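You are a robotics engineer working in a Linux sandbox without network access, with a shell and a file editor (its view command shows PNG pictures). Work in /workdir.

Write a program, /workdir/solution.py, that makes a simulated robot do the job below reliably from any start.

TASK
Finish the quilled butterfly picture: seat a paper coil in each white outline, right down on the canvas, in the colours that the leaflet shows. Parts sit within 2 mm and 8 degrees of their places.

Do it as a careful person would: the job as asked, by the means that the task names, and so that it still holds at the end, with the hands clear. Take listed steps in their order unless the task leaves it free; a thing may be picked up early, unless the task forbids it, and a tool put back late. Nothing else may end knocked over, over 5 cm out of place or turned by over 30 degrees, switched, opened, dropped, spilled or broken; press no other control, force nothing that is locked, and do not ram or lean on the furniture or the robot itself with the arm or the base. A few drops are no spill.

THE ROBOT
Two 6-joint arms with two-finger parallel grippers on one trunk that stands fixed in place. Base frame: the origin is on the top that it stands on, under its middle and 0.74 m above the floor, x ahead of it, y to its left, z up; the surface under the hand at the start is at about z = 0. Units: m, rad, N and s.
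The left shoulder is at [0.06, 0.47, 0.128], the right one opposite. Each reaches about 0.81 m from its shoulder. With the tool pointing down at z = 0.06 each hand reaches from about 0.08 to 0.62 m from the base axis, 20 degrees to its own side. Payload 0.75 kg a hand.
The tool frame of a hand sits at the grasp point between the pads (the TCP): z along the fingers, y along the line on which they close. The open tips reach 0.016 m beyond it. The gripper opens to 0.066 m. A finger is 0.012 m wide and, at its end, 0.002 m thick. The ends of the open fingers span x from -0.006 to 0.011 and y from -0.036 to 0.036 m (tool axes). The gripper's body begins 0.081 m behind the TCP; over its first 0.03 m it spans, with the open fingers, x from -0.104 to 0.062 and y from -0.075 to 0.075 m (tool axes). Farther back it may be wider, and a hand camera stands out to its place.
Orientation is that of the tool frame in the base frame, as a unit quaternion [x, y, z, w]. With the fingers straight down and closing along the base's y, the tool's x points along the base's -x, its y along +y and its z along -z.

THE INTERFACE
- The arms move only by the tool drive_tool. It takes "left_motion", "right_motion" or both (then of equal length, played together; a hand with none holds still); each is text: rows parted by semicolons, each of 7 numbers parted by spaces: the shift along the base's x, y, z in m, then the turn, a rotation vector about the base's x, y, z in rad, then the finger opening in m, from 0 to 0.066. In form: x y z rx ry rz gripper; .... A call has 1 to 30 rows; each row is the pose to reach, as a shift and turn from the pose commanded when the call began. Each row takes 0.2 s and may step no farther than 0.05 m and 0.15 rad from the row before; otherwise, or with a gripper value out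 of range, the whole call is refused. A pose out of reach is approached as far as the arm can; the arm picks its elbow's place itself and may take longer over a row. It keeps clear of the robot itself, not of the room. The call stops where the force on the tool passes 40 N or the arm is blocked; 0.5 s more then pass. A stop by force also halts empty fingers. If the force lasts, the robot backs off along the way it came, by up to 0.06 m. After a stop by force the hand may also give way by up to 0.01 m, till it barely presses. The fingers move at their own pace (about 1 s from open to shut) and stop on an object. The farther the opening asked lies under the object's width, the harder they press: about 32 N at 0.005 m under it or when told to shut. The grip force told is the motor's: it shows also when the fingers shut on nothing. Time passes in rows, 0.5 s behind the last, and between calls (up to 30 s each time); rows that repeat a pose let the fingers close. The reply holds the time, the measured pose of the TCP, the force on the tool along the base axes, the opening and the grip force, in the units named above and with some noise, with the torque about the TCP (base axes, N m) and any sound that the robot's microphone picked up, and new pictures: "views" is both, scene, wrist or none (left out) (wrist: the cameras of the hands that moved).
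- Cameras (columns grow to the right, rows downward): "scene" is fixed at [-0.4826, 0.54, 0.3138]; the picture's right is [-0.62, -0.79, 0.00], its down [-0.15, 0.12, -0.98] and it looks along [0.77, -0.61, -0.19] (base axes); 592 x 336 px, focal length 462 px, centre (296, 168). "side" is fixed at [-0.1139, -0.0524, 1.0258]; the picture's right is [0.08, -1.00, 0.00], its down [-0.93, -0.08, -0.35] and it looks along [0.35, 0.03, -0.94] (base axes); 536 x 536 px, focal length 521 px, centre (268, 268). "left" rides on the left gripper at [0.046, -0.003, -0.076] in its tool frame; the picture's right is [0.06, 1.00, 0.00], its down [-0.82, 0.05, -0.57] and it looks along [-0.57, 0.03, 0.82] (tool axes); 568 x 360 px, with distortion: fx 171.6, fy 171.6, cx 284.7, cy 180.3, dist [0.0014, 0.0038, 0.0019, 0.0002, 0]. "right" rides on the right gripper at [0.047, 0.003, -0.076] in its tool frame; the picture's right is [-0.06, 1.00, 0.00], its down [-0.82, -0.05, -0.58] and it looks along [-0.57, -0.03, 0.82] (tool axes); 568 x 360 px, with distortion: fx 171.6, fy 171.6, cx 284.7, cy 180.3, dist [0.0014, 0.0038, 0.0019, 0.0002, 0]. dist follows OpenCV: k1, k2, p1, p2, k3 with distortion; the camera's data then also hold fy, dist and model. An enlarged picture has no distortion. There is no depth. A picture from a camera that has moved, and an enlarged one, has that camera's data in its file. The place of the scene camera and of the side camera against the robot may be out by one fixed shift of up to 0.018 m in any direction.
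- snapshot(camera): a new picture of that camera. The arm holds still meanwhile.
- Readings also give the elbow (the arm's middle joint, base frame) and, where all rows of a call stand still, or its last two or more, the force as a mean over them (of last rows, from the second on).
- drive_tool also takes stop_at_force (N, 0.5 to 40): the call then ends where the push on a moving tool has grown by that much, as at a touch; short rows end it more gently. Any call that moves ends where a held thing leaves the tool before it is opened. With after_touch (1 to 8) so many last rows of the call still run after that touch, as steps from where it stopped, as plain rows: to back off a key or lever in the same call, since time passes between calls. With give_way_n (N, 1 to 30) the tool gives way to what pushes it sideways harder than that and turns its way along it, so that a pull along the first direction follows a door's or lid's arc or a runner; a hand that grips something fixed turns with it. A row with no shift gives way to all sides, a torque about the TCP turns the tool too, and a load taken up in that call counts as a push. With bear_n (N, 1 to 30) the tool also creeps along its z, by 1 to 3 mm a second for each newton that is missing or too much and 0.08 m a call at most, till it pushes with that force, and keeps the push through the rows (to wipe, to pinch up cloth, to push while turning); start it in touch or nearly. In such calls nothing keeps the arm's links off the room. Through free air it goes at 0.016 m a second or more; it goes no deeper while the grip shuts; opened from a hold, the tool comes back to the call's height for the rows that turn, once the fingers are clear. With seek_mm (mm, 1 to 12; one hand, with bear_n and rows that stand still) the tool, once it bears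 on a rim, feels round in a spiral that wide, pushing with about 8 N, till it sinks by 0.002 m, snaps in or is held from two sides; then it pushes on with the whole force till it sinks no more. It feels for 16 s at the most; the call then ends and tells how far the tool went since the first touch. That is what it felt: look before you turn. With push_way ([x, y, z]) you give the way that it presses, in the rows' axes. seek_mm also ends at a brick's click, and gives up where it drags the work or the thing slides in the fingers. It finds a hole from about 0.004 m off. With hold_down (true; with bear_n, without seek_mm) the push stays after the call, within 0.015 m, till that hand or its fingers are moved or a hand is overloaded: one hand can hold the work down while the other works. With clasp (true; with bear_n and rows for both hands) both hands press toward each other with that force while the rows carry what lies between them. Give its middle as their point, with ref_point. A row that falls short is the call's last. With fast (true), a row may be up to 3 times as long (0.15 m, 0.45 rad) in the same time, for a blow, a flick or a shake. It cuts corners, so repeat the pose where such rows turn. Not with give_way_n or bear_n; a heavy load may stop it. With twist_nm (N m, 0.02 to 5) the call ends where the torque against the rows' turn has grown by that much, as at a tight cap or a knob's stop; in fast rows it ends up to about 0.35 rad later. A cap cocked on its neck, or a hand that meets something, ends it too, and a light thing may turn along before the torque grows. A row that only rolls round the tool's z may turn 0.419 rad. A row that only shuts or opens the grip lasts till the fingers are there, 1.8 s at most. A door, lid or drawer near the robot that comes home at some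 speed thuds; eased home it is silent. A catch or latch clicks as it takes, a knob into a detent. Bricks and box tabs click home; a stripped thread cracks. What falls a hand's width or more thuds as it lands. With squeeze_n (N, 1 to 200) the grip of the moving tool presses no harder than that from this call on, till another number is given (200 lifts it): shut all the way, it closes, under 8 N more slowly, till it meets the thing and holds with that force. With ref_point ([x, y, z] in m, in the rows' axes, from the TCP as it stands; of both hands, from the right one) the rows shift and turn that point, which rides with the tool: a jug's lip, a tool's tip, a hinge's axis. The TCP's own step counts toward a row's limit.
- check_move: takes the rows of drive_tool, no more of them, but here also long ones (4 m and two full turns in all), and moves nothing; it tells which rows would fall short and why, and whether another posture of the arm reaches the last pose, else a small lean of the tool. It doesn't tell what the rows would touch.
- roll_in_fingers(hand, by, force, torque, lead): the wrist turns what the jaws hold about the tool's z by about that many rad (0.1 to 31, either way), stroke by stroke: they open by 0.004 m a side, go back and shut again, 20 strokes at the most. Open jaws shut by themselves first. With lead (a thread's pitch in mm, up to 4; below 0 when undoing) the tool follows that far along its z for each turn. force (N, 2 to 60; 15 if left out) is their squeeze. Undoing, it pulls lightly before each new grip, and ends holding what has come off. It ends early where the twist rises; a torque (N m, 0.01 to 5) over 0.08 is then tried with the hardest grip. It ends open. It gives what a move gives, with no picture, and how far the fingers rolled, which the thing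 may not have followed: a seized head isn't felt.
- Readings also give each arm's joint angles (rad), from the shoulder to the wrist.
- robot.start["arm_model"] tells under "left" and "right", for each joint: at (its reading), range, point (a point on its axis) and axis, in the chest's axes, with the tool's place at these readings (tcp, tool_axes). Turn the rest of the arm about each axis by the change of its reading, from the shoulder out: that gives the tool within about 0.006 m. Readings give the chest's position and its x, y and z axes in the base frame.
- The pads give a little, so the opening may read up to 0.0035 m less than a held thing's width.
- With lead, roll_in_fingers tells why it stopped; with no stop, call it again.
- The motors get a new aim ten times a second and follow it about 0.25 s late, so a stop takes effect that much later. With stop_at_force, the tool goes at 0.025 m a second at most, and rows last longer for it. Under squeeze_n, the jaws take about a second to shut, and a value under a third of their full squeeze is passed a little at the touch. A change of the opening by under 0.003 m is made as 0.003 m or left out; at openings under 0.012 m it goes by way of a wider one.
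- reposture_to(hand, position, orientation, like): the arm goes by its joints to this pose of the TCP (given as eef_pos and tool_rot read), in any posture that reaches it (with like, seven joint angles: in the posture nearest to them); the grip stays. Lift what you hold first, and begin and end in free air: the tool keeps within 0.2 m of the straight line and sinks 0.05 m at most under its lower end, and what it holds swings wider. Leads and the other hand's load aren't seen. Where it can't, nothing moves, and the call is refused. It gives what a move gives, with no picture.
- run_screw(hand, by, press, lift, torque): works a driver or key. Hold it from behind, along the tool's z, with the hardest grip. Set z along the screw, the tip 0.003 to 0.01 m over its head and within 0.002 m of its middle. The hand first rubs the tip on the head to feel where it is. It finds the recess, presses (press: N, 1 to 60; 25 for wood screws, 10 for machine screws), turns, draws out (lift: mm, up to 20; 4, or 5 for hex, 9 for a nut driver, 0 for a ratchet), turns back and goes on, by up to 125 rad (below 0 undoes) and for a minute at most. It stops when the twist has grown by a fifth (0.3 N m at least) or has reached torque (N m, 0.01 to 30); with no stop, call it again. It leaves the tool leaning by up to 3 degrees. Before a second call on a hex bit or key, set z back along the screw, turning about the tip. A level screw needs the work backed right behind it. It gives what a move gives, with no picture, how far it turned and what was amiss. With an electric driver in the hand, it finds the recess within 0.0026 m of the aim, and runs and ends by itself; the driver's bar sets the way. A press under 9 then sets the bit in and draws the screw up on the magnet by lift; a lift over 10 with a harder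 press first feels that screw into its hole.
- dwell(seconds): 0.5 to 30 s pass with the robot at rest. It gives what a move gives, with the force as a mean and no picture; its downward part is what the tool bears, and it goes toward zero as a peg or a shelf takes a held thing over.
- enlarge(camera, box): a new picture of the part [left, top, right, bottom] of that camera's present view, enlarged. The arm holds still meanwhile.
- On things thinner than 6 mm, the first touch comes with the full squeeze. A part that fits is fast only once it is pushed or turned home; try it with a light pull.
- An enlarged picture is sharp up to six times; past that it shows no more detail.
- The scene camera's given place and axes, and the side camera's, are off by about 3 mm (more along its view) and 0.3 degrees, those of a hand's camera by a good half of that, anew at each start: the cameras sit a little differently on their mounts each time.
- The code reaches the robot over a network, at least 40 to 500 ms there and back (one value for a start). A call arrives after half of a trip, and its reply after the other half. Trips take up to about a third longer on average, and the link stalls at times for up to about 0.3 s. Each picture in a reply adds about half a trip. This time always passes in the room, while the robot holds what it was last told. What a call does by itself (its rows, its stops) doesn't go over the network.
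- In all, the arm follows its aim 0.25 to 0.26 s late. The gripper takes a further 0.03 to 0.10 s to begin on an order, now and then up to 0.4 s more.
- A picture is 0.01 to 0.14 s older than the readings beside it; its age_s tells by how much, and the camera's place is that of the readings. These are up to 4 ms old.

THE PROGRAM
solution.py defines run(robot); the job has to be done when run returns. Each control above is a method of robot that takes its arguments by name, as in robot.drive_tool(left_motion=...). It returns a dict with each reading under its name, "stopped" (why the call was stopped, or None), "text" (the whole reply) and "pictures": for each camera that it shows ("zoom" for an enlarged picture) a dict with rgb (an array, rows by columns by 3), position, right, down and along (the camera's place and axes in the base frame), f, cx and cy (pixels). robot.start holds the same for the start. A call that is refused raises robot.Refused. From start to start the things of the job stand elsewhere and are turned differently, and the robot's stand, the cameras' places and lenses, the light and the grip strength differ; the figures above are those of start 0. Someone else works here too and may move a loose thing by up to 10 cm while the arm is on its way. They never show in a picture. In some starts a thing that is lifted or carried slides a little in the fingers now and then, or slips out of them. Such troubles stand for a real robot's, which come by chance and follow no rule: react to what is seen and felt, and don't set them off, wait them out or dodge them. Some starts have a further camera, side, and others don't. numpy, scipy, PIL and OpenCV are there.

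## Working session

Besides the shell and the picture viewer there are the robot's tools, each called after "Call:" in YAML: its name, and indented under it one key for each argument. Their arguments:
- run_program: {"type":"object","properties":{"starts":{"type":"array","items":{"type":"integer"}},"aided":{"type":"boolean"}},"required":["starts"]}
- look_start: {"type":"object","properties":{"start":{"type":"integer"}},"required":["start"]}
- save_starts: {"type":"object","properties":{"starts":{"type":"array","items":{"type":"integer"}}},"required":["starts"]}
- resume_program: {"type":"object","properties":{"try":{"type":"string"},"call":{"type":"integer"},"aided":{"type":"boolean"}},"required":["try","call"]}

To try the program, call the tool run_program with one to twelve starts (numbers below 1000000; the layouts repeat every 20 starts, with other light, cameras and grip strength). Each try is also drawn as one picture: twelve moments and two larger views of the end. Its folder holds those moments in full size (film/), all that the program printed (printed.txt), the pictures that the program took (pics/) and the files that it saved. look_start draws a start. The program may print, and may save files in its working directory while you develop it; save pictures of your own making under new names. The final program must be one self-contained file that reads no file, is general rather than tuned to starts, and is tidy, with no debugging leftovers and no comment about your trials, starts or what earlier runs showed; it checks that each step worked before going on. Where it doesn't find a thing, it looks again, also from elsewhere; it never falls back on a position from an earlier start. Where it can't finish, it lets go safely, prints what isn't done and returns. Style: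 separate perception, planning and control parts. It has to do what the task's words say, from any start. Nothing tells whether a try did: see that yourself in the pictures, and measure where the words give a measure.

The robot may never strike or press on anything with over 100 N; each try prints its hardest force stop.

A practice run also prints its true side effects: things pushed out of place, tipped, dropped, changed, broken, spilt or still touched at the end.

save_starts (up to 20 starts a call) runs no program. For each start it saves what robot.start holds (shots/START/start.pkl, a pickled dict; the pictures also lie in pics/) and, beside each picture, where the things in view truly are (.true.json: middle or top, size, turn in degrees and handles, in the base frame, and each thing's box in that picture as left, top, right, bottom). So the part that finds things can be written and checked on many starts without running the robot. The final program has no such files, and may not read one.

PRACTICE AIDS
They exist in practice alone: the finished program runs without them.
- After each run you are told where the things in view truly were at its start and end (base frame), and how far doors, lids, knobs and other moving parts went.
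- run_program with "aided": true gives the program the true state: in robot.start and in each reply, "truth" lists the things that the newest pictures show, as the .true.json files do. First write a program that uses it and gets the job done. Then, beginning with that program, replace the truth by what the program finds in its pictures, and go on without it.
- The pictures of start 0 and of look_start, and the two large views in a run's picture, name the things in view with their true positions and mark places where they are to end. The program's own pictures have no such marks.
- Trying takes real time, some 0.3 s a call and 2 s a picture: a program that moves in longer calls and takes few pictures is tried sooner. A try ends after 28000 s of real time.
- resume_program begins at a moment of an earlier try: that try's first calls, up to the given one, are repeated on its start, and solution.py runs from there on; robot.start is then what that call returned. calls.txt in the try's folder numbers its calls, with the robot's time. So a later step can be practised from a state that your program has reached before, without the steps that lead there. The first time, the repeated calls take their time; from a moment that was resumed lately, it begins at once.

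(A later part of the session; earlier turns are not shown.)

View /workdir/v/a.png

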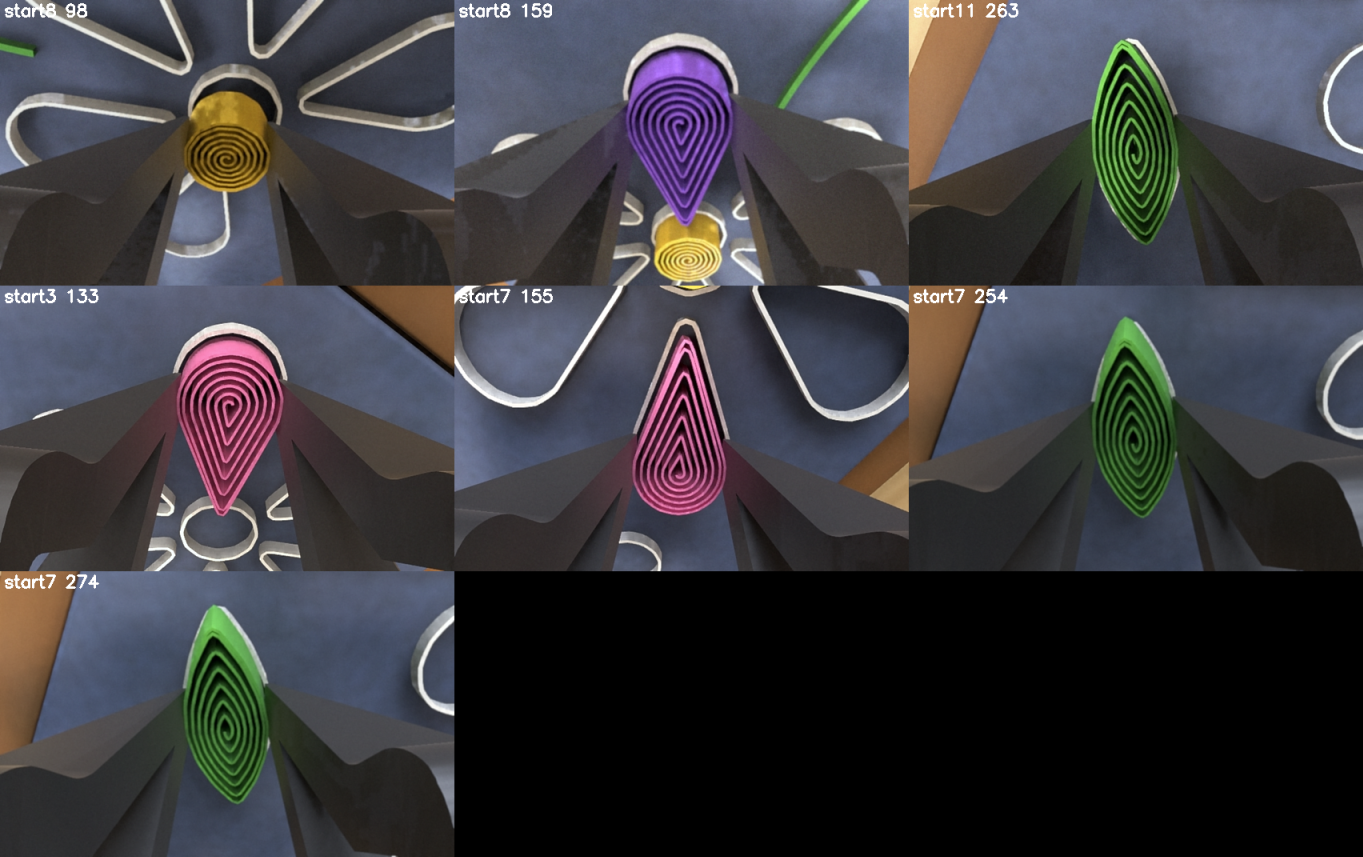

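```bash
cd /workdir && cat build.sh && wc -l src/*.py && cat src/a_base.py
```

```text
#!/bin/sh
cd /workdir; cat src/a_base.py src/b_see.py src/c_coil.py src/c1_leaflet.py src/c2_scene.py src/d_plan.py src/e_arm.py src/f_job.py src/g_work.py "$@" > solution.py; python3 -m py_compile solution.py
   319 src/a_base.py
   259 src/b_see.py
    56 src/c1_leaflet.py
   102 src/c2_scene.py
   177 src/c_coil.py
   273 src/d_plan.py
    34 src/dev.py
   120 src/e_arm.py
   150 src/f_job.py
    71 src/g_work.py
    86 src/x1.py
     6 src/x10.py
    45 src/x11.py
    53 src/x12.py
    23 src/x2.py
   107 src/x3.py
    35 src/x4.py
    24 src/x5.py
    33 src/x6.py
    14 src/x7.py
    37 src/x8.py
    25 src/x9.py
  2049 total
"""Seats the paper coils of a quilled butterfly picture in their outlines.

The hand cameras find the canvas, whose raised outlines also serve as the target on which both arms are
calibrated. The leaflet gives the colours. Each coil is taken by its upper half, measured in the fingers,
lined up over its outline and lowered into it; a last look at every outline checks the work.

Lengths are in metres and angles in radians. A pose is a 4 x 4 matrix.
"""
from dataclasses import dataclass, field

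import cv2
import numpy as np
from scipy.ndimage import map_coordinates
from scipy.optimize import least_squares, linear_sum_assignment
from scipy.spatial import ConvexHull
from scipy.spatial.transform import Rotation

MM = 0.001
HANDS = ('left', 'right')


# ======================================================================================================
# Geometry
# ======================================================================================================

def rigid(shift=(0.0, 0.0, 0.0), turn=(0.0, 0.0, 0.0)):
    pose = np.eye(4)
    pose[:3, :3] = cv2.Rodrigues(np.array(turn, float))[0]
    pose[:3, 3] = shift
    return pose


def planar(x, y, yaw, z=0.0):
    return rigid((x, y, z), (0.0, 0.0, yaw))


def raised(pose, height):
    return rigid((0.0, 0.0, height)) @ pose


def nudged(pose, step, pivot):
    """The pose turned by step[3:] about the pivot and shifted by step[:3]."""
    return rigid(pivot + step[:3], step[3:]) @ rigid(-pivot) @ pose


def inverse(pose):
    return np.linalg.inv(pose)


def carry(pose, points):
    return np.asarray(points) @ np.swapaxes(pose[..., :3, :3], -1, -2) + (
        pose[..., None, :3, 3] if pose.ndim > 2 else pose[:3, 3])


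def turn_of(pose):
    turns = pose[..., :3, :3]
    return Rotation.from_matrix(turns.reshape(-1, 3, 3)).as_rotvec().reshape(turns.shape[:-1])


def offset(pose, goal):
    """The shift and the turn, in the base axes, that lead from pose to goal."""
    turn = goal[..., :3, :3] @ np.swapaxes(pose[..., :3, :3], -1, -2)
    return np.concatenate([goal[..., :3, 3] - pose[..., :3, 3], turn_of(turn)], -1)


def yaw_of(pose):
    return np.arctan2(pose[1, 0], pose[0, 0])


def levelled(pose, z):
    return planar(*pose[:2, 3], yaw_of(pose), z)


def tilt_of(pose):
    return np.arccos(np.clip(pose[2, 2], -1.0, 1.0))


def wrap(angle):
    return (angle + np.pi) % (2 * np.pi) - np.pi


def norm(vectors):
    return np.linalg.norm(vectors, axis=-1)


def unit(vectors):
    return vectors / np.maximum(norm(vectors), 1e-12)[..., None]


def heading(angle):
    return np.stack([np.cos(angle), np.sin(angle)], -1)


def at_height(points, z):
    return np.concatenate([points, np.broadcast_to(z, points.shape[:-1])[..., None]], -1)


def box_corners(xs, ys, zs):
    return np.array([(x, y, z) for x in xs for y in ys for z in zs], float)


@dataclass
class Prism:
    """An upright body: points of its contour, their outward normals, and the heights of foot and top."""
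    points: np.ndarray
    normals: np.ndarray
    foot: float
    top: float

    def corners(self):
        return np.vstack([at_height(self.points, self.foot), at_height(self.points, self.top)])

    def facing(self, eye):
        return ((eye[:2] - self.points) * self.normals).sum(1) > 0

    def silhouette(self, eye):
        """The edge that bounds the body as seen from above, its foot in front and its top behind, with normals."""
        return at_height(self.points, np.where(self.facing(eye), self.foot, self.top)), at_height(self.normals, 0.0)


class Wall(Prism):
    """A thin wall. Its sides may be as dark as the ground, so only the far edge of its top is trusted."""

    def silhouette(self, eye):
        behind = ~self.facing(eye)
        return at_height(self.points[behind], self.top), at_height(self.normals[behind], 0.0)


def round_contour(radius):
    normals = heading(np.linspace(0, 2 * np.pi, 48, endpoint=False))
    return radius * normals, normals


def drop_contour(radius, length, tip):
    """A teardrop whose round end lies about the origin and whose tip points along x."""
    flank = np.arccos((radius - tip) / length)
    back = heading(np.linspace(flank, 2 * np.pi - flank, 24))
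    front = heading(np.linspace(-flank, flank, 5))
    arc, point = radius * back, tip * front + (length, 0.0)
    points = [arc, np.linspace(arc[-1], point[0], 14)[1:-1], point, np.linspace(point[-1], arc[0], 14)[1:-1]]
    return np.vstack(points), np.vstack([back, np.tile(back[-1], (12, 1)), front, np.tile(back[0], (12, 1))])


def lens_contour(half_width, half_length, tip):
    """A leaf shape about the origin with its tips along x."""
    bulge = half_width - tip
    radius = (half_length ** 2 + bulge ** 2) / (2 * bulge)
    span = np.arcsin(half_length / radius)
    side = heading(np.pi / 2 + np.linspace(-span, span, 26)[1:-1])
    end = heading(np.linspace(np.pi / 2 + span, 3 * np.pi / 2 - span, 5))
    points = np.vstack([(radius + tip) * side - (0.0, radius - bulge), tip * end - (half_length, 0.0)])
    normals = np.vstack([side, end])
    return np.vstack([points, -points]), np.vstack([normals, -normals])


# ======================================================================================================
# The kit: shapes of the coils and the pattern of the outlines
# ======================================================================================================

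COIL_HEIGHT = 15 * MM
CANVAS_SIZE = np.array([0.24, 0.20])
CANVAS_CORNERS = CANVAS_SIZE / 2 * [(-1, -1), (1, -1), (1, 1), (-1, 1)]
CANVAS_TOP = 16.8 * MM
WALL_TOP = 22 * MM
WALL_THICKNESS = 1.06 * MM
FRAME_WIDTH = 17 * MM
FRAME_TOP = 12 * MM


@dataclass(eq=False)
class Kind:
    """A shape of coil. Its origin is the middle of its foot where it is widest."""
    name: str
    contour: object
    coil_sizes: tuple
    wall_sizes: tuple
    symmetry: int

    def __post_init__(self):
        self.body = Prism(*self.contour(*np.multiply(self.coil_sizes, MM)), 0.0, COIL_HEIGHT)
        self.wall = self.contour(*np.multiply(self.wall_sizes, MM))
        self.width = 2 * self.coil_sizes[0] * MM
        self.centre = (self.body.points[:, 0].min() + self.body.points[:, 0].max()) / 2


ROUND = Kind('round', round_contour, (10.92,), (12.21,), 0)
PETAL = Kind('petal', drop_contour, (12.95, 31.05, 1.6), (14.31, 31.24, 2.93), 1)
WING = Kind('wing', drop_contour, (10.42, 19.75, 1.65), (11.77, 19.98, 2.94), 1)
LEAF = Kind('leaf', lens_contour, (10.31, 24.6, 1.25), (11.69, 24.78, 2.52), 2)
KINDS = (ROUND, PETAL, WING, LEAF)

# Kind, place (mm to the right of and above the middle of the canvas) and direction (degrees) of each outline.
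FLOWER = np.array([-42.4, 22.4])
PATTERN = [(kind, planar(*np.multiply(place, MM), np.radians(angle), CANVAS_TOP)) for kind, place, angle in (
    [(ROUND, FLOWER, 0)]
    + [(PETAL, FLOWER + 52.2 * heading(np.radians(a)), a + 180) for a in range(30, 360, 60)]
    + [(WING, (53.67, 57.63), -50), (WING, (99.12, 36.43), 180)]
    + [(LEAF, (47.2, -52.23), 34.8), (LEAF, (-25.33, -75.28), -10.2)])]


def wall_faces():
    """Both faces of all outline walls, in the frame of the canvas."""
    points = np.vstack([carry(pose, at_height(kind.wall[0], 0.0))[:, :2] for kind, pose in PATTERN])
    normals = np.vstack([kind.wall[1] @ pose[:2, :2].T for kind, pose in PATTERN])
    normals = np.vstack([normals, -normals])
    return Wall(np.vstack([points, points]) + normals * WALL_THICKNESS / 2, normals, CANVAS_TOP, WALL_TOP)


WALLS = wall_faces()
# The stem and the butterfly's body: raised lines that hold no coil.
TRIMMINGS = MM * np.vstack([np.linspace((-8, -30), (12, -90), 12), np.linspace((66, 20), (86, 72), 10)])

# The leaflet leans on its stand. Its origin is the middle of its foot, with x to its right and y away.
LEAFLET_CORNERS = np.array([(x, y, z) for x in (-0.21, 0.21) for y, z in ((0, 0), (0.193, 0), (0.135, 0.265), (0.193, 0.265))])
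PRINT_POSE = rigid((-0.064, 0.075, 0.12), (1.058, 0.0, 0.0))
PRINT_SCALE = 1.09


# ======================================================================================================
# The robot's build
# ======================================================================================================

FULL_OPENING = 0.066
TIP_LENGTH = 0.016


def finger_corners(side, opening):
    """Corners of the hull of one finger, in the tool frame."""
    tip = box_corners((-0.005, 0.008), (0.0005, 0.003), (TIP_LENGTH,))
    root = box_corners((-0.024, 0.029), (0.0005, 0.036), (-0.058,))
    return (np.vstack([tip, root]) + (0.0, opening / 2, 0.0)) * (1, side, 1)


class Chain:
    """Kinematics of one arm. Joint angles and poses may come in batches."""

    def __init__(self, start, hand):
        model = start['arm_model'][hand]
        chest = np.array(start['chest position'])
        self.used = np.flatnonzero(norm(np.array(model['axis'])) > 0.5)
        self.count = len(model['axis'])
        self.zero = np.array(model['at'])[self.used]
        self.limits = np.array(model['range'])[self.used]
        self.axes = unit(np.array(model['axis'])[self.used])
        self.points = np.array(model['point'])[self.used] + chest
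        self.shoulder = self.points[1]
        self.home = rigid(model['tcp'] + chest, turn_of(np.array(model['tool_axes']).T))
        self.screws = np.zeros((len(self.used), 4, 4))
        for screw, axis, point in zip(self.screws, self.axes, self.points):
            screw[:3, :3] = np.cross(np.eye(3), axis)
            screw[:3, 3] = np.cross(point, axis)

    def frames(self, q):
        """The tool's pose, a point on each joint's axis and the directions of those axes."""
        angles = (np.asarray(q) - self.zero)[..., None, None]
        moves = np.eye(4) + np.sin(angles) * self.screws + (1 - np.cos(angles)) * (self.screws @ self.screws)
        link, points, axes = np.eye(4), [], []
        for j in range(len(self.zero)):
            link = link @ moves[..., j, :, :]
            points.append(link[..., :3, :3] @ self.points[j] + link[..., :3, 3])
            axes.append(link[..., :3, :3] @ self.axes[j])
        return link @ self.home, np.stack(points, -2), np.stack(axes, -2)

    def tool(self, q):
        return self.frames(q)[0]

    def jacobian(self, q):
        tool, points, axes = self.frames(q)
        columns = np.concatenate([np.cross(axes, tool[..., None, :3, 3] - points), axes], -1)
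        return np.swapaxes(columns, -1, -2)

    def guess(self, pose):
        """A posture with the elbow up and the hand turned about as in the pose."""
        def bearing(tool):
            wrist = tool[..., :3, 3] - 0.2 * tool[..., :3, 2] - self.shoulder
            return np.arctan2(wrist[..., 1], wrist[..., 0])

        def yaw(tool):
            return np.arctan2(-tool[..., 0, 1], tool[..., 1, 1])

        swing = wrap(bearing(pose) - bearing(self.home))
        q = np.tile(self.zero, pose.shape[:-2] + (1,))
        q[..., 0] += swing * np.sign(self.axes[0, 2])
        q[..., 5] += (yaw(pose) - yaw(self.home) - swing) * np.sign(self.axes[5, 2])
        return q

    def solve(self, pose, near=None):
        """Joint angles for the pose, and whether they reach it."""
        q = self.guess(pose) if near is None else np.array(np.broadcast_to(near, pose.shape[:-2] + (6,)))
        for _ in range(25):
            error = offset(self.tool(q), pose)
            if np.abs(error).max() < 1e-6:
                break
            jacobian = self.jacobian(q)
            transposed = np.swapaxes(jacobian, -1, -2)
            step = np.linalg.solve(transposed @ jacobian + 1e-5 * np.eye(6), transposed @ error[..., None])[..., 0]
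            q = q + step / np.maximum(1.0, 2.5 * np.abs(step).max(-1, keepdims=True))
        if near is None:
            q = wrap(q)
        return q, np.abs(error).max(-1) < 1e-4

    def gravity(self, q):
        """The torque with which the arm's weight turns each joint, roughly."""
        tool, points, axes = self.frames(q)
        shoulder, elbow, wrist = points[..., 1, :], points[..., 2, :], points[..., 4, :]
        masses = ((1, 0.8, (shoulder + elbow) / 2), (1, 0.3, elbow), (2, 0.6, (elbow + wrist) / 2),
                  (5, 0.9, 0.55 * wrist + 0.45 * tool[..., :3, 3]))
        torque = 0.0
        for last, mass, centre in masses:
            moment = np.cross(centre[..., None, :] - points, (0.0, 0.0, -9.8 * mass))
            torque = torque + (moment * axes).sum(-1) * (np.arange(6) <= last)
        return torque


def hand_pose(point, yaw, lean=0.0):
    """The tool at a point, fingers down and then leant about the line on which they close.

    The hand camera looks toward the yaw, and a positive lean swings the fingertips that way too."""
    return planar(*point[:2], yaw, point[2]) @ rigid(turn=(0.0, np.pi - lean, 0.0))
```

```bash
cd /workdir && cat src/b_see.py
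```

```text
# ======================================================================================================
# Perception: pictures and the fit of known shapes to their edges
# ======================================================================================================

def camera_pose(picture):
    axes = np.array([picture['right'], picture['down'], picture['along']]).T
    return rigid(picture['position'], turn_of(axes))


class View:
    """An enlarged picture of a hand camera, with the calibrated poses of that camera and of its tool."""

    def __init__(self, picture, gains, hand, q, camera, tool, opening):
        self.rgb = (picture['rgb'] * gains).astype(np.float32)
        self.focal = float(picture['f'])
        self.centre = np.array([picture['cx'], picture['cy']], float) - 0.5
        self.picture, self.hand, self.q, self.camera, self.tool, self.opening = picture, hand, q, camera, tool, opening
        self.eye = camera[:3, 3]
        self.fingers = self.shadow([carry(tool, finger_corners(side, opening)) for side in (-1, 1)], 1.5 * MM)

    def project(self, points):
        local = (points - self.eye) @ self.camera[:3, :3]
        return self.centre + self.focal * local[..., :2] / np.maximum(local[..., 2:], 1e-3)

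    def cast(self, pixels, z):
        """Where the rays through the pixels meet the level plane at that height."""
        rays = at_height((pixels - self.centre) / self.focal, 1.0) @ self.camera[:3, :3].T
        return self.eye + rays * (z - self.eye[2]) / np.minimum(rays[..., 2:], -1e-3)

    def pixel_size(self, point):
        """The length that one pixel covers at that point."""
        return max((point - self.eye) @ self.camera[:3, 2], 0.01) / self.focal

    def shadow(self, bodies, margin=0.0):
        """Mask of what the convex bodies, given by their corners, cover of the picture."""
        mask = np.zeros(self.rgb.shape[:2], np.uint8)
        for corners in bodies:
            if ((corners - self.eye) @ self.camera[:3, 2]).max() > 0:
                hull = cv2.convexHull(np.round(np.clip(self.project(corners), -2e4, 2e4)).astype(np.int32))
                cv2.fillConvexPoly(mask, hull, 1)
                if margin:
                    width = int(2 * margin / self.pixel_size(corners[0])) + 1
                    cv2.polylines(mask, [hull], True, 1, min(width, 60))
        return mask > 0

    def sample(self, image, points, outside=0):
        """Values of an image of this view at a grid of points."""
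        pixels = np.clip(self.project(points), -1e4, 1e4).astype(np.float32)
        return cv2.remap(image, pixels[..., 0], pixels[..., 1], cv2.INTER_LINEAR, borderValue=outside)

    def shows(self, points):
        """Which of the points lie in the picture and not behind a finger."""
        return self.sample((~self.fingers).astype(np.float32), np.reshape(points, (1, -1, 3)))[0] > 0.99


@dataclass
class Fit:
    pose: np.ndarray
    pivot: np.ndarray
    information: np.ndarray
    visible: int
    matched: int

    @property
    def share(self):
        return self.matched / max(self.visible, 1)


def trace_edges(view, channel, points, normals, up, reach):
    """The sharpest nearby fall of the channel across the contour: its pixel, its direction and its strength."""
    pixels = view.project(points)
    along = view.project(points + 1e-4 * np.cross(normals, up)) - pixels
    across = unit(along[:, ::-1] * (1, -1))
    across *= np.sign(((view.project(points + 1e-4 * normals) - pixels) * across).sum(1))[:, None]
    steps = np.arange(-reach - 1.0, reach + 1.01, 0.5)
    probes = pixels[:, None] + across[:, None] * steps[:, None]
    profile = map_coordinates(channel, [probes[..., 1], probes[..., 0]], order=1, cval=np.nan)
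    fall = np.nan_to_num(profile[:, :-2] - profile[:, 2:])
    steps = steps[1:-1]
    best = (fall * np.exp(-0.5 * (steps / reach) ** 2))[:, 1:-1].argmax(1) + 1
    before, peak, after = (fall[np.arange(len(best)), best + k] for k in (-1, 0, 1))
    between = np.clip(0.5 * (before - after) / np.minimum(before - 2 * peak + after, -1e-6), -1, 1)
    visible = np.isfinite(profile[:, np.abs(np.arange(profile.shape[1]) - 2 * reach - 2) <= 4]).all(1)
    return pixels + across * (steps[best] + 0.5 * between)[:, None], across, np.where(visible, peak, np.nan)


def fit_edges(view, channel, prism, pose, pivot, spread, search, strength, tolerance):
    """Moves a prism from its expected pose onto the falling edges of the channel (NaN where hidden).

    spread says how far it may be shifted and turned about the pivot, search how far off its edges may be
    at first, strength what counts as an edge and tolerance how near an edge has to end up to match."""
    prior = np.diag(np.asarray(spread, float) ** -2)
    pixel = view.pixel_size(pivot)
    last = max(3, int(round(2 * tolerance / pixel)))
    reaches = np.round(np.geomspace(np.clip(search / pixel, last, 40), last, 6)).astype(int)
    step, fitted = np.zeros(6), pose
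    for reach in reaches:
        edge, normals = prism.silhouette(carry(inverse(fitted), view.eye))
        normals = normals @ fitted[:3, :3].T
        pixels, across, fall = trace_edges(view, channel, carry(fitted, edge), normals, fitted[:3, 2], reach)
        visible = np.isfinite(fall)
        found = np.nan_to_num(fall) > strength
        edge, pixels, across = edge[found], pixels[found], across[found]
        for _ in range(4):
            points = carry(fitted, edge)
            local = (points - view.eye) @ view.camera[:3, :3]
            error = ((view.project(points) - pixels) * across).sum(1)
            slope = np.c_[across, -(across * local[:, :2]).sum(1) / local[:, 2]] * view.focal / local[:, 2:]
            slope = slope @ view.camera[:3, :3].T
            jacobian = np.c_[slope, np.cross(points - pivot - step[:3], slope)]
            weight = 1 / (1 + (error / (0.25 * reach)) ** 2) / (reach / 3) ** 2
            information = jacobian.T @ (weight[:, None] * jacobian)
            step = step - np.linalg.solve(information + prior, jacobian.T @ (weight * error) + prior @ step)
            fitted = nudged(pose, step, pivot)
    matched = np.abs(error) < max(1.0, tolerance / pixel)
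    return Fit(fitted, pivot, information, int(visible.sum()), int(matched.sum()))


def masked(channel, hidden, blur=0.6):
    return np.where(hidden, np.nan, cv2.GaussianBlur(channel, (0, 0), blur))


def table_grid(low, high, cell, z):
    """Points of a level map whose rows run along y and whose columns run along x."""
    xs, ys = np.meshgrid(np.arange(low[0], high[0], cell), np.arange(low[1], high[1], cell))
    return at_height(np.stack([xs, ys], -1), z)


# ======================================================================================================
# Perception: the canvas, and the calibration of the arms on it
# ======================================================================================================

CANVAS_BLUE = np.array([0.293, 0.318, 0.389])


def wall_ridges(view):
    """Thin pale lines on a blue or grey ground."""
    smooth = cv2.GaussianBlur(view.rgb, (0, 0), 0.6)
    size = int(np.clip(8 * MM * view.focal / max(view.eye[2], 0.05), 2, 20)) | 1
    ground = cv2.morphologyEx(smooth, cv2.MORPH_OPEN, np.ones((size + 2, size + 2), np.uint8))
    ridges = smooth.min(2) - ground.min(2)
    return np.clip(ridges - 10, 0, 50) * ((ground[..., 2] > 0.9 * ground[..., 0]) & ~view.fingers)


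def match_canvas(view, centre, radius, yaws, heights, cell):
    """The level pose near the centre at which the pattern covers most of the pale lines."""
    ridges, half = wall_ridges(view), int(0.135 / cell)
    size = radius + half * cell
    templates = []
    for yaw in yaws:
        template = np.zeros((2 * half + 1,) * 2, np.float32)
        cells = np.round(WALLS.points @ planar(0, 0, yaw)[:2, :2].T / cell).astype(int) + half
        template[cells[:, 1], cells[:, 0]] = 1
        templates.append(cv2.GaussianBlur(template, (0, 0), 1.0))
    best = (-1.0, None)
    for z in heights:
        grid = table_grid(centre - size, centre + size, cell, WALL_TOP - 2 * MM + z)
        lines = cv2.GaussianBlur(view.sample(ridges, grid), (0, 0), 1.0)
        for yaw, template in zip(yaws, templates):
            scores = cv2.matchTemplate(lines, template, cv2.TM_CCORR) / np.sqrt((lines ** 2).sum() + 1)
            _, score, _, (column, row) = cv2.minMaxLoc(scores)
            if score > best[0]:
                best = (score, planar(*grid[row + half, column + half, :2], yaw, z))
    return best[1]


def fit_canvas(view, pose, spread, search, bodies=(), least=40):
    """The pose of the canvas from at least so many edge points of its walls, or None. The bodies hide some."""
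    channel = masked(view.rgb.min(2), view.fingers | view.shadow(bodies, 0.8 * MM))
    walls = carry(pose, at_height(WALLS.points, WALL_TOP))
    shown = view.shows(walls)
    if shown.sum() < least:
        return None
    pivot = walls[shown].mean(0)
    fit = fit_edges(view, channel, WALLS, pose, pivot, spread, search, 10.0, 0.3 * MM)
    return fit if fit.matched >= least and fit.share > 0.55 else None


def white_balance(view, canvas):
    """Gains for red, green and blue that give the canvas its known colour."""
    points = carry(canvas, table_grid(-0.45 * CANVAS_SIZE, 0.45 * CANVAS_SIZE, 5 * MM, CANVAS_TOP))
    gains = CANVAS_BLUE / np.median(view.sample(view.rgb, points).reshape(-1, 3)[view.shows(points)], 0)
    return gains / gains.mean()


def spreads(shift, height, tilt, yaw):
    return np.array([shift, shift, height, tilt, tilt, yaw])


class Calibration:
    """Offsets of the joints and of the hand cameras, and the canvas pose, fitted to sightings of the canvas."""
    ARM_SPREAD = np.r_[0.02, 0.02, 0.02, 0.05, 0.04, 0.05, [2.5 * MM] * 3, [0.003] * 3]
    CANVAS_SPREAD = np.array([0.2, 0.2, 0.5, 1.5 * MM])
    MODEL_ERROR = spreads(0.7 * MM, 0.4 * MM, 0.003, 0.003)

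    def __init__(self, chains, mounts):
        self.chains, self.mounts = chains, mounts
        self.spread = np.r_[self.ARM_SPREAD, self.ARM_SPREAD, self.CANVAS_SPREAD]
        self.expected = np.zeros(len(self.spread))
        self.values = self.expected.copy()
        self.sightings = {hand: [] for hand in HANDS}
        self.gains = {hand: np.ones(3) for hand in HANDS}

    def arm_values(self, hand, values=None):
        return (self.values if values is None else values)[12 * HANDS.index(hand):][:12]

    def offsets(self, hand):
        return self.arm_values(hand)[:6]

    def mount(self, hand, values=None):
        mine = self.arm_values(hand, values)
        return rigid(mine[6:9], mine[9:]) @ self.mounts[hand]

    @property
    def canvas(self):
        return planar(*self.values[24:])

    def view(self, hand, picture, q, opening):
        tool = self.chains[hand].tool(q + self.offsets(hand))
        return View(picture, self.gains[hand], hand, q, tool @ self.mount(hand), tool, opening)

    def add(self, view, fit):
        if not any(self.sightings.values()):
            self.expected[24:27] = self.values[24:27] = *fit.pose[:2, 3], yaw_of(fit.pose)
        if not self.sightings[view.hand]:
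            self.gains[view.hand] = white_balance(view, fit.pose)
        covariance = np.linalg.inv(fit.information + 1e-3 * np.eye(6)) + np.diag(self.MODEL_ERROR ** 2)
        whitening = np.linalg.inv(np.linalg.cholesky(covariance))
        seen = rigid(fit.pivot)
        self.sightings[view.hand].append((view.q, inverse(view.camera) @ seen, inverse(fit.pose) @ seen, whitening))
        self.values = least_squares(self._residuals, self.values, x_scale=self.spread, loss='soft_l1',
                                    f_scale=2.0, max_nfev=12, ftol=1e-4).x

    def _residuals(self, values):
        parts = [(values - self.expected) / self.spread]
        for hand, sightings in self.sightings.items():
            if sightings:
                q, in_camera, on_canvas, whitening = map(np.array, zip(*sightings))
                cameras = self.chains[hand].tool(q + self.arm_values(hand, values)[:6]) @ self.mount(hand, values)
                errors = offset(cameras @ in_camera, planar(*values[24:]) @ on_canvas)
                parts.append((whitening @ errors[..., None]).ravel())
        return np.concatenate(parts)


def sight_canvas(view, expected, bodies=()):
    """Fits the canvas near its expected pose, or anywhere in front of the robot if there is none."""
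    loose = spreads(0.02, 0.02, 0.06, 0.06)
    if expected is None:
        expected = match_canvas(view, np.array([0.28, 0.0]), 0.22, np.radians(np.arange(0, 360, 4)),
                                (-0.015, 0.0, 0.015), 2.5 * MM)
    else:
        fit = fit_canvas(view, expected, loose, 2.5 * MM, bodies)
        if fit and fit.share > 0.7:
            return fit
    pose = match_canvas(view, expected[:2, 3], 0.045, yaw_of(expected) + np.radians(np.arange(-6, 7, 2)),
                        np.arange(-0.024, 0.025, 0.006), 1.5 * MM)
    return fit_canvas(view, pose, loose, 5 * MM, bodies)
```

```bash
cd /workdir && cat src/c_coil.py
```

```text
# ======================================================================================================
# Perception: coils
# ======================================================================================================

# Shares of red, green and blue in each colour of paper, plain, in glare and in shade, and in what lies round it.
PAPERS = {'yellow': ((0.495, 0.386, 0.119), (0.42, 0.42, 0.16), (0.53, 0.39, 0.08)),
          'orange': ((0.56, 0.30, 0.14), (0.53, 0.32, 0.15), (0.65, 0.25, 0.10)),
          'pink': ((0.465, 0.225, 0.31), (0.42, 0.25, 0.33), (0.52, 0.19, 0.29)),
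          'purple': ((0.33, 0.205, 0.465), (0.345, 0.22, 0.435), (0.32, 0.17, 0.51)),
          'green': ((0.30, 0.49, 0.21), (0.32, 0.47, 0.21), (0.27, 0.56, 0.17))}
GROUNDS = {'canvas': (CANVAS_BLUE,), 'wood': ((0.43, 0.342, 0.228),), 'grey': ((0.335, 0.335, 0.33),),
           'red': ((0.62, 0.17, 0.21),)}


@dataclass(eq=False)
class Coil:
    kind: Kind
    colour: str
    pose: np.ndarray
    doubt: float = 0.0
    failures: int = 0

    @property
    def middle(self):
        return carry(self.pose, (self.kind.centre, 0.0, COIL_HEIGHT / 2))

    def corners(self):
        return carry(self.pose, self.kind.body.corners())

    def distance(self, points):
        local, body = carry(inverse(self.pose), points), self.kind.body
        beside = (local[..., :2] @ body.normals.T - (body.points * body.normals).sum(1)).max(-1)
        return np.maximum(beside, local[..., 2] - COIL_HEIGHT)


def chroma(rgb):
    smooth = cv2.GaussianBlur(rgb, (0, 0), 0.8) + 3
    return smooth / smooth.sum(-1, keepdims=True)


def colour_distance(shares, shades):
    return np.min([norm(shares - np.float32(shade)) for shade in shades], 0)


def filled(image, pixel):
    """The image with the dark gaps between the turns of a coil closed. pixel is the length that a pixel covers."""
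    size = int(np.clip(2.2 * MM / pixel, 2, 24)) | 1
    return cv2.morphologyEx(image, cv2.MORPH_CLOSE, cv2.getStructuringElement(cv2.MORPH_ELLIPSE, (size, size)))


def likenesses(view, pixel):
    """For each colour of paper or ground, a map from 1 where a pixel clearly has it to -1 where it clearly hasn't."""
    shares = chroma(view.rgb)
    distances = {name: colour_distance(shares, shades) for name, shades in {**PAPERS, **GROUNDS}.items()}
    nearest, second = np.sort(list(distances.values()), 0)[:2]
    maps = {name: np.clip((np.where(distance > nearest, nearest, second) - distance) / 0.06, -1, 1)
            for name, distance in distances.items()}
    # Knots in the wood have the hue of orange paper, but they are much darker than their surroundings.
    red = filled(np.clip(view.rgb[..., 0], 1, 255).astype(np.uint8), pixel)
    around = cv2.medianBlur(red, int(np.clip(0.04 / pixel, 9, 201)) | 1)
    maps['orange'] = np.minimum(maps['orange'], np.maximum(6 * (red / around - 0.62), -1).astype(np.float32))
    return maps


def paper_contrast(view, colour):
    """A channel that is linear in the picture's values, so that blur does not shift its edges, and in which only
    this colour of paper stands out from white and from the canvas."""
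    white = np.full(3, 1 / 3)
    clutter = 10 * np.outer(white, white) + np.outer(CANVAS_BLUE, CANVAS_BLUE) + 3e-4 * np.eye(3)
    weights = unit(np.linalg.solve(clutter, PAPERS[colour][0] - white))
    return cv2.GaussianBlur(view.rgb @ weights.astype(np.float32), (0, 0), 0.8)


def fit_coil(view, coil, spread, search, bodies=(), exact=False):
    """The pose of a coil from the border of its colour, starting from its expected pose; None if it isn't there.

    An exact fit needs the canvas behind the coil."""
    shares = chroma(view.rgb)
    hidden = view.fingers | view.shadow(bodies)
    inside = shares[view.shadow([coil.corners()]) & ~hidden]
    paper = inside[colour_distance(inside, PAPERS[coil.colour]) < 0.08]
    if len(paper) < 20 + 0.2 * len(inside):
        return None
    if exact:
        channel, strength = paper_contrast(view, coil.colour), 1.5
    else:
        channel, strength = -colour_distance(shares, [*PAPERS[coil.colour], np.median(paper, 0)]), 0.012
    channel = np.where(hidden, np.nan, filled(channel, view.pixel_size(coil.middle)))
    spread = spread if coil.kind.symmetry else np.r_[spread[:5], 0.001]
    fit = fit_edges(view, channel, coil.kind.body, coil.pose, coil.middle, spread, search, strength, 0.5 * MM)
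    return fit if fit.matched > 12 and fit.share > 0.6 else None


def track_spiral(before, after, kind, held):
    """Follows the spiral on top of a held coil from one view to the next: its new pose in the tool, or None."""
    body = kind.body
    grid = table_grid(body.points.min(0), body.points.max(0), 0.45 * MM, COIL_HEIGHT).reshape(-1, 3)
    face = grid[(grid[:, :2] @ body.normals.T - (body.points * body.normals).sum(1)).max(1) < -0.8 * MM]
    face = carry(held, face[before.shows(carry(before.tool @ held, face))])

    def lines(view):
        pixel, grey = view.pixel_size(carry(view.tool, face[0])), np.log(view.rgb.max(2) + 10)
        return cv2.GaussianBlur(grey, (0, 0), 0.3 * MM / pixel) - cv2.GaussianBlur(grey, (0, 0), 1.2 * MM / pixel)

    def pattern(view, image, step):
        pixels = view.project(carry(view.tool @ rigid(step[:3], step[3:]), face))
        values = map_coordinates(image, pixels.T[::-1], order=1)
        return unit(values - values.mean())

    wanted, image = pattern(before, lines(before), np.zeros(6)), lines(after)
    spread = np.array([2 * MM, 0.5 * MM, 2 * MM, 0.03, 0.15, 0.03])

    def misses(step):
        return np.r_[pattern(after, image, step * spread) - wanted, 0.04 * step]

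    guesses = [np.array([x, 0, 0, 0, pitch, 0]) for x in np.arange(-4, 5) * 0.25 for pitch in np.arange(-6, 7) * 0.2]
    best = least_squares(misses, min(guesses, key=lambda step: norm(misses(step))), max_nfev=20)
    step = best.x * spread
    track_spiral.info = (best.cost, step)
    return rigid(step[:3], step[3:]) @ held if best.cost < 0.4 else None


def match_shape(view, likeness, hidden, kind, point):
    """The upright pose near the point at which a coil of this kind covers its colour best, and how well (up to 1)."""
    cell, half = 0.8 * MM, 52
    grid = table_grid(point[:2] - 70.5 * cell, point[:2] + 70 * cell, cell, point[2])
    seen = view.sample((~hidden).astype(np.float32), grid)
    paper = cv2.morphologyEx(view.sample(likeness, grid, -1), cv2.MORPH_CLOSE, np.ones((3, 3), np.uint8)) * seen
    blurred = cv2.GaussianBlur(paper, (0, 0), 1.5)
    best = (-np.inf,)
    for yaw in np.arange(0, 2 * np.pi / kind.symmetry, 0.08) if kind.symmetry else [0.0]:
        pose = planar(*point[:2], yaw, point[2] - COIL_HEIGHT / 2) @ rigid((-kind.centre, 0.0, 0.0))
        corners = (view.cast(view.project(carry(pose, kind.body.corners())), point[2]) - point)[:, :2] / cell + half
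        shape = np.zeros((2 * half + 1,) * 2, np.uint8)
        cv2.fillConvexPoly(shape, cv2.convexHull(np.round(16 * corners).astype(np.int32)), 1, shift=4)
        _, score, _, place = cv2.minMaxLoc(cv2.matchTemplate(blurred, shape.astype(np.float32), cv2.TM_CCORR))
        if score > best[0]:
            best = (score, pose, shape, place)
    _, pose, shape, (column, row) = best
    paper, seen = (image[row:row + len(shape), column:column + len(shape)] for image in (paper, seen))
    beside = cv2.distanceTransform(1 - shape, cv2.DIST_L2, 3) * cell
    quality = paper[shape > 0].mean() - paper[(beside > 2 * MM) & (beside < 6 * MM)].clip(0).mean()
    return rigid(grid[row + half, column + half] - point) @ pose, quality * (seen[beside < 2 * MM].mean() > 0.93)


def shows_paper(view, coil):
    """Whether there is paper of the coil's colour where the coil is thought to be."""
    inside = chroma(view.rgb)[view.shadow([coil.corners()])]
    return (colour_distance(inside, PAPERS[coil.colour]) < 0.06).mean() > 0.3


def find_coils(view, wanted, ground, bodies=()):
    """The coils of the wanted kinds and colours that the view shows whole.

    ground gives the height of what lies under a point, and the bodies hide what is behind them."""
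    hidden = view.fingers | view.shadow(bodies, 3 * MM)
    typical = view.pixel_size(view.cast(np.flip(hidden.shape) * (0.5, 0.3), COIL_HEIGHT))
    maps, found = likenesses(view, typical), []
    for colour in {colour for _, colour in wanted}:
        mask = filled(((maps[colour] > 0.3) & ~hidden).astype(np.uint8), typical)
        _, _, stats, centroids = cv2.connectedComponentsWithStats(mask)
        for area, centroid in zip(stats[1:, cv2.CC_STAT_AREA], centroids[1:]):
            point = view.cast(centroid, ground(view.cast(centroid, CANVAS_TOP + COIL_HEIGHT / 2)) + COIL_HEIGHT / 2)
            pixel = view.pixel_size(point)
            if area * pixel ** 2 < 120 * MM ** 2 or pixel > 1.8 * MM or view.eye[2] < 0.55 * norm(view.eye - point):
                continue
            matches = [(*match_shape(view, maps[colour], hidden, kind, point), kind)
                       for kind, its_colour in wanted if its_colour == colour]
            pose, quality, kind = max(matches, key=lambda match: match[1])
            if quality > 0.25:
                coil = Coil(kind, colour, pose)
                fit = fit_coil(view, coil, spreads(2 * MM, 0.5 * MM, 0.003, 0.1), 2.5 * MM, bodies)
                pose = levelled(fit.pose, pose[2, 3]) if fit else pose
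                found.append(Coil(kind, colour, pose, pixel / quality ** 2))
    return found
```

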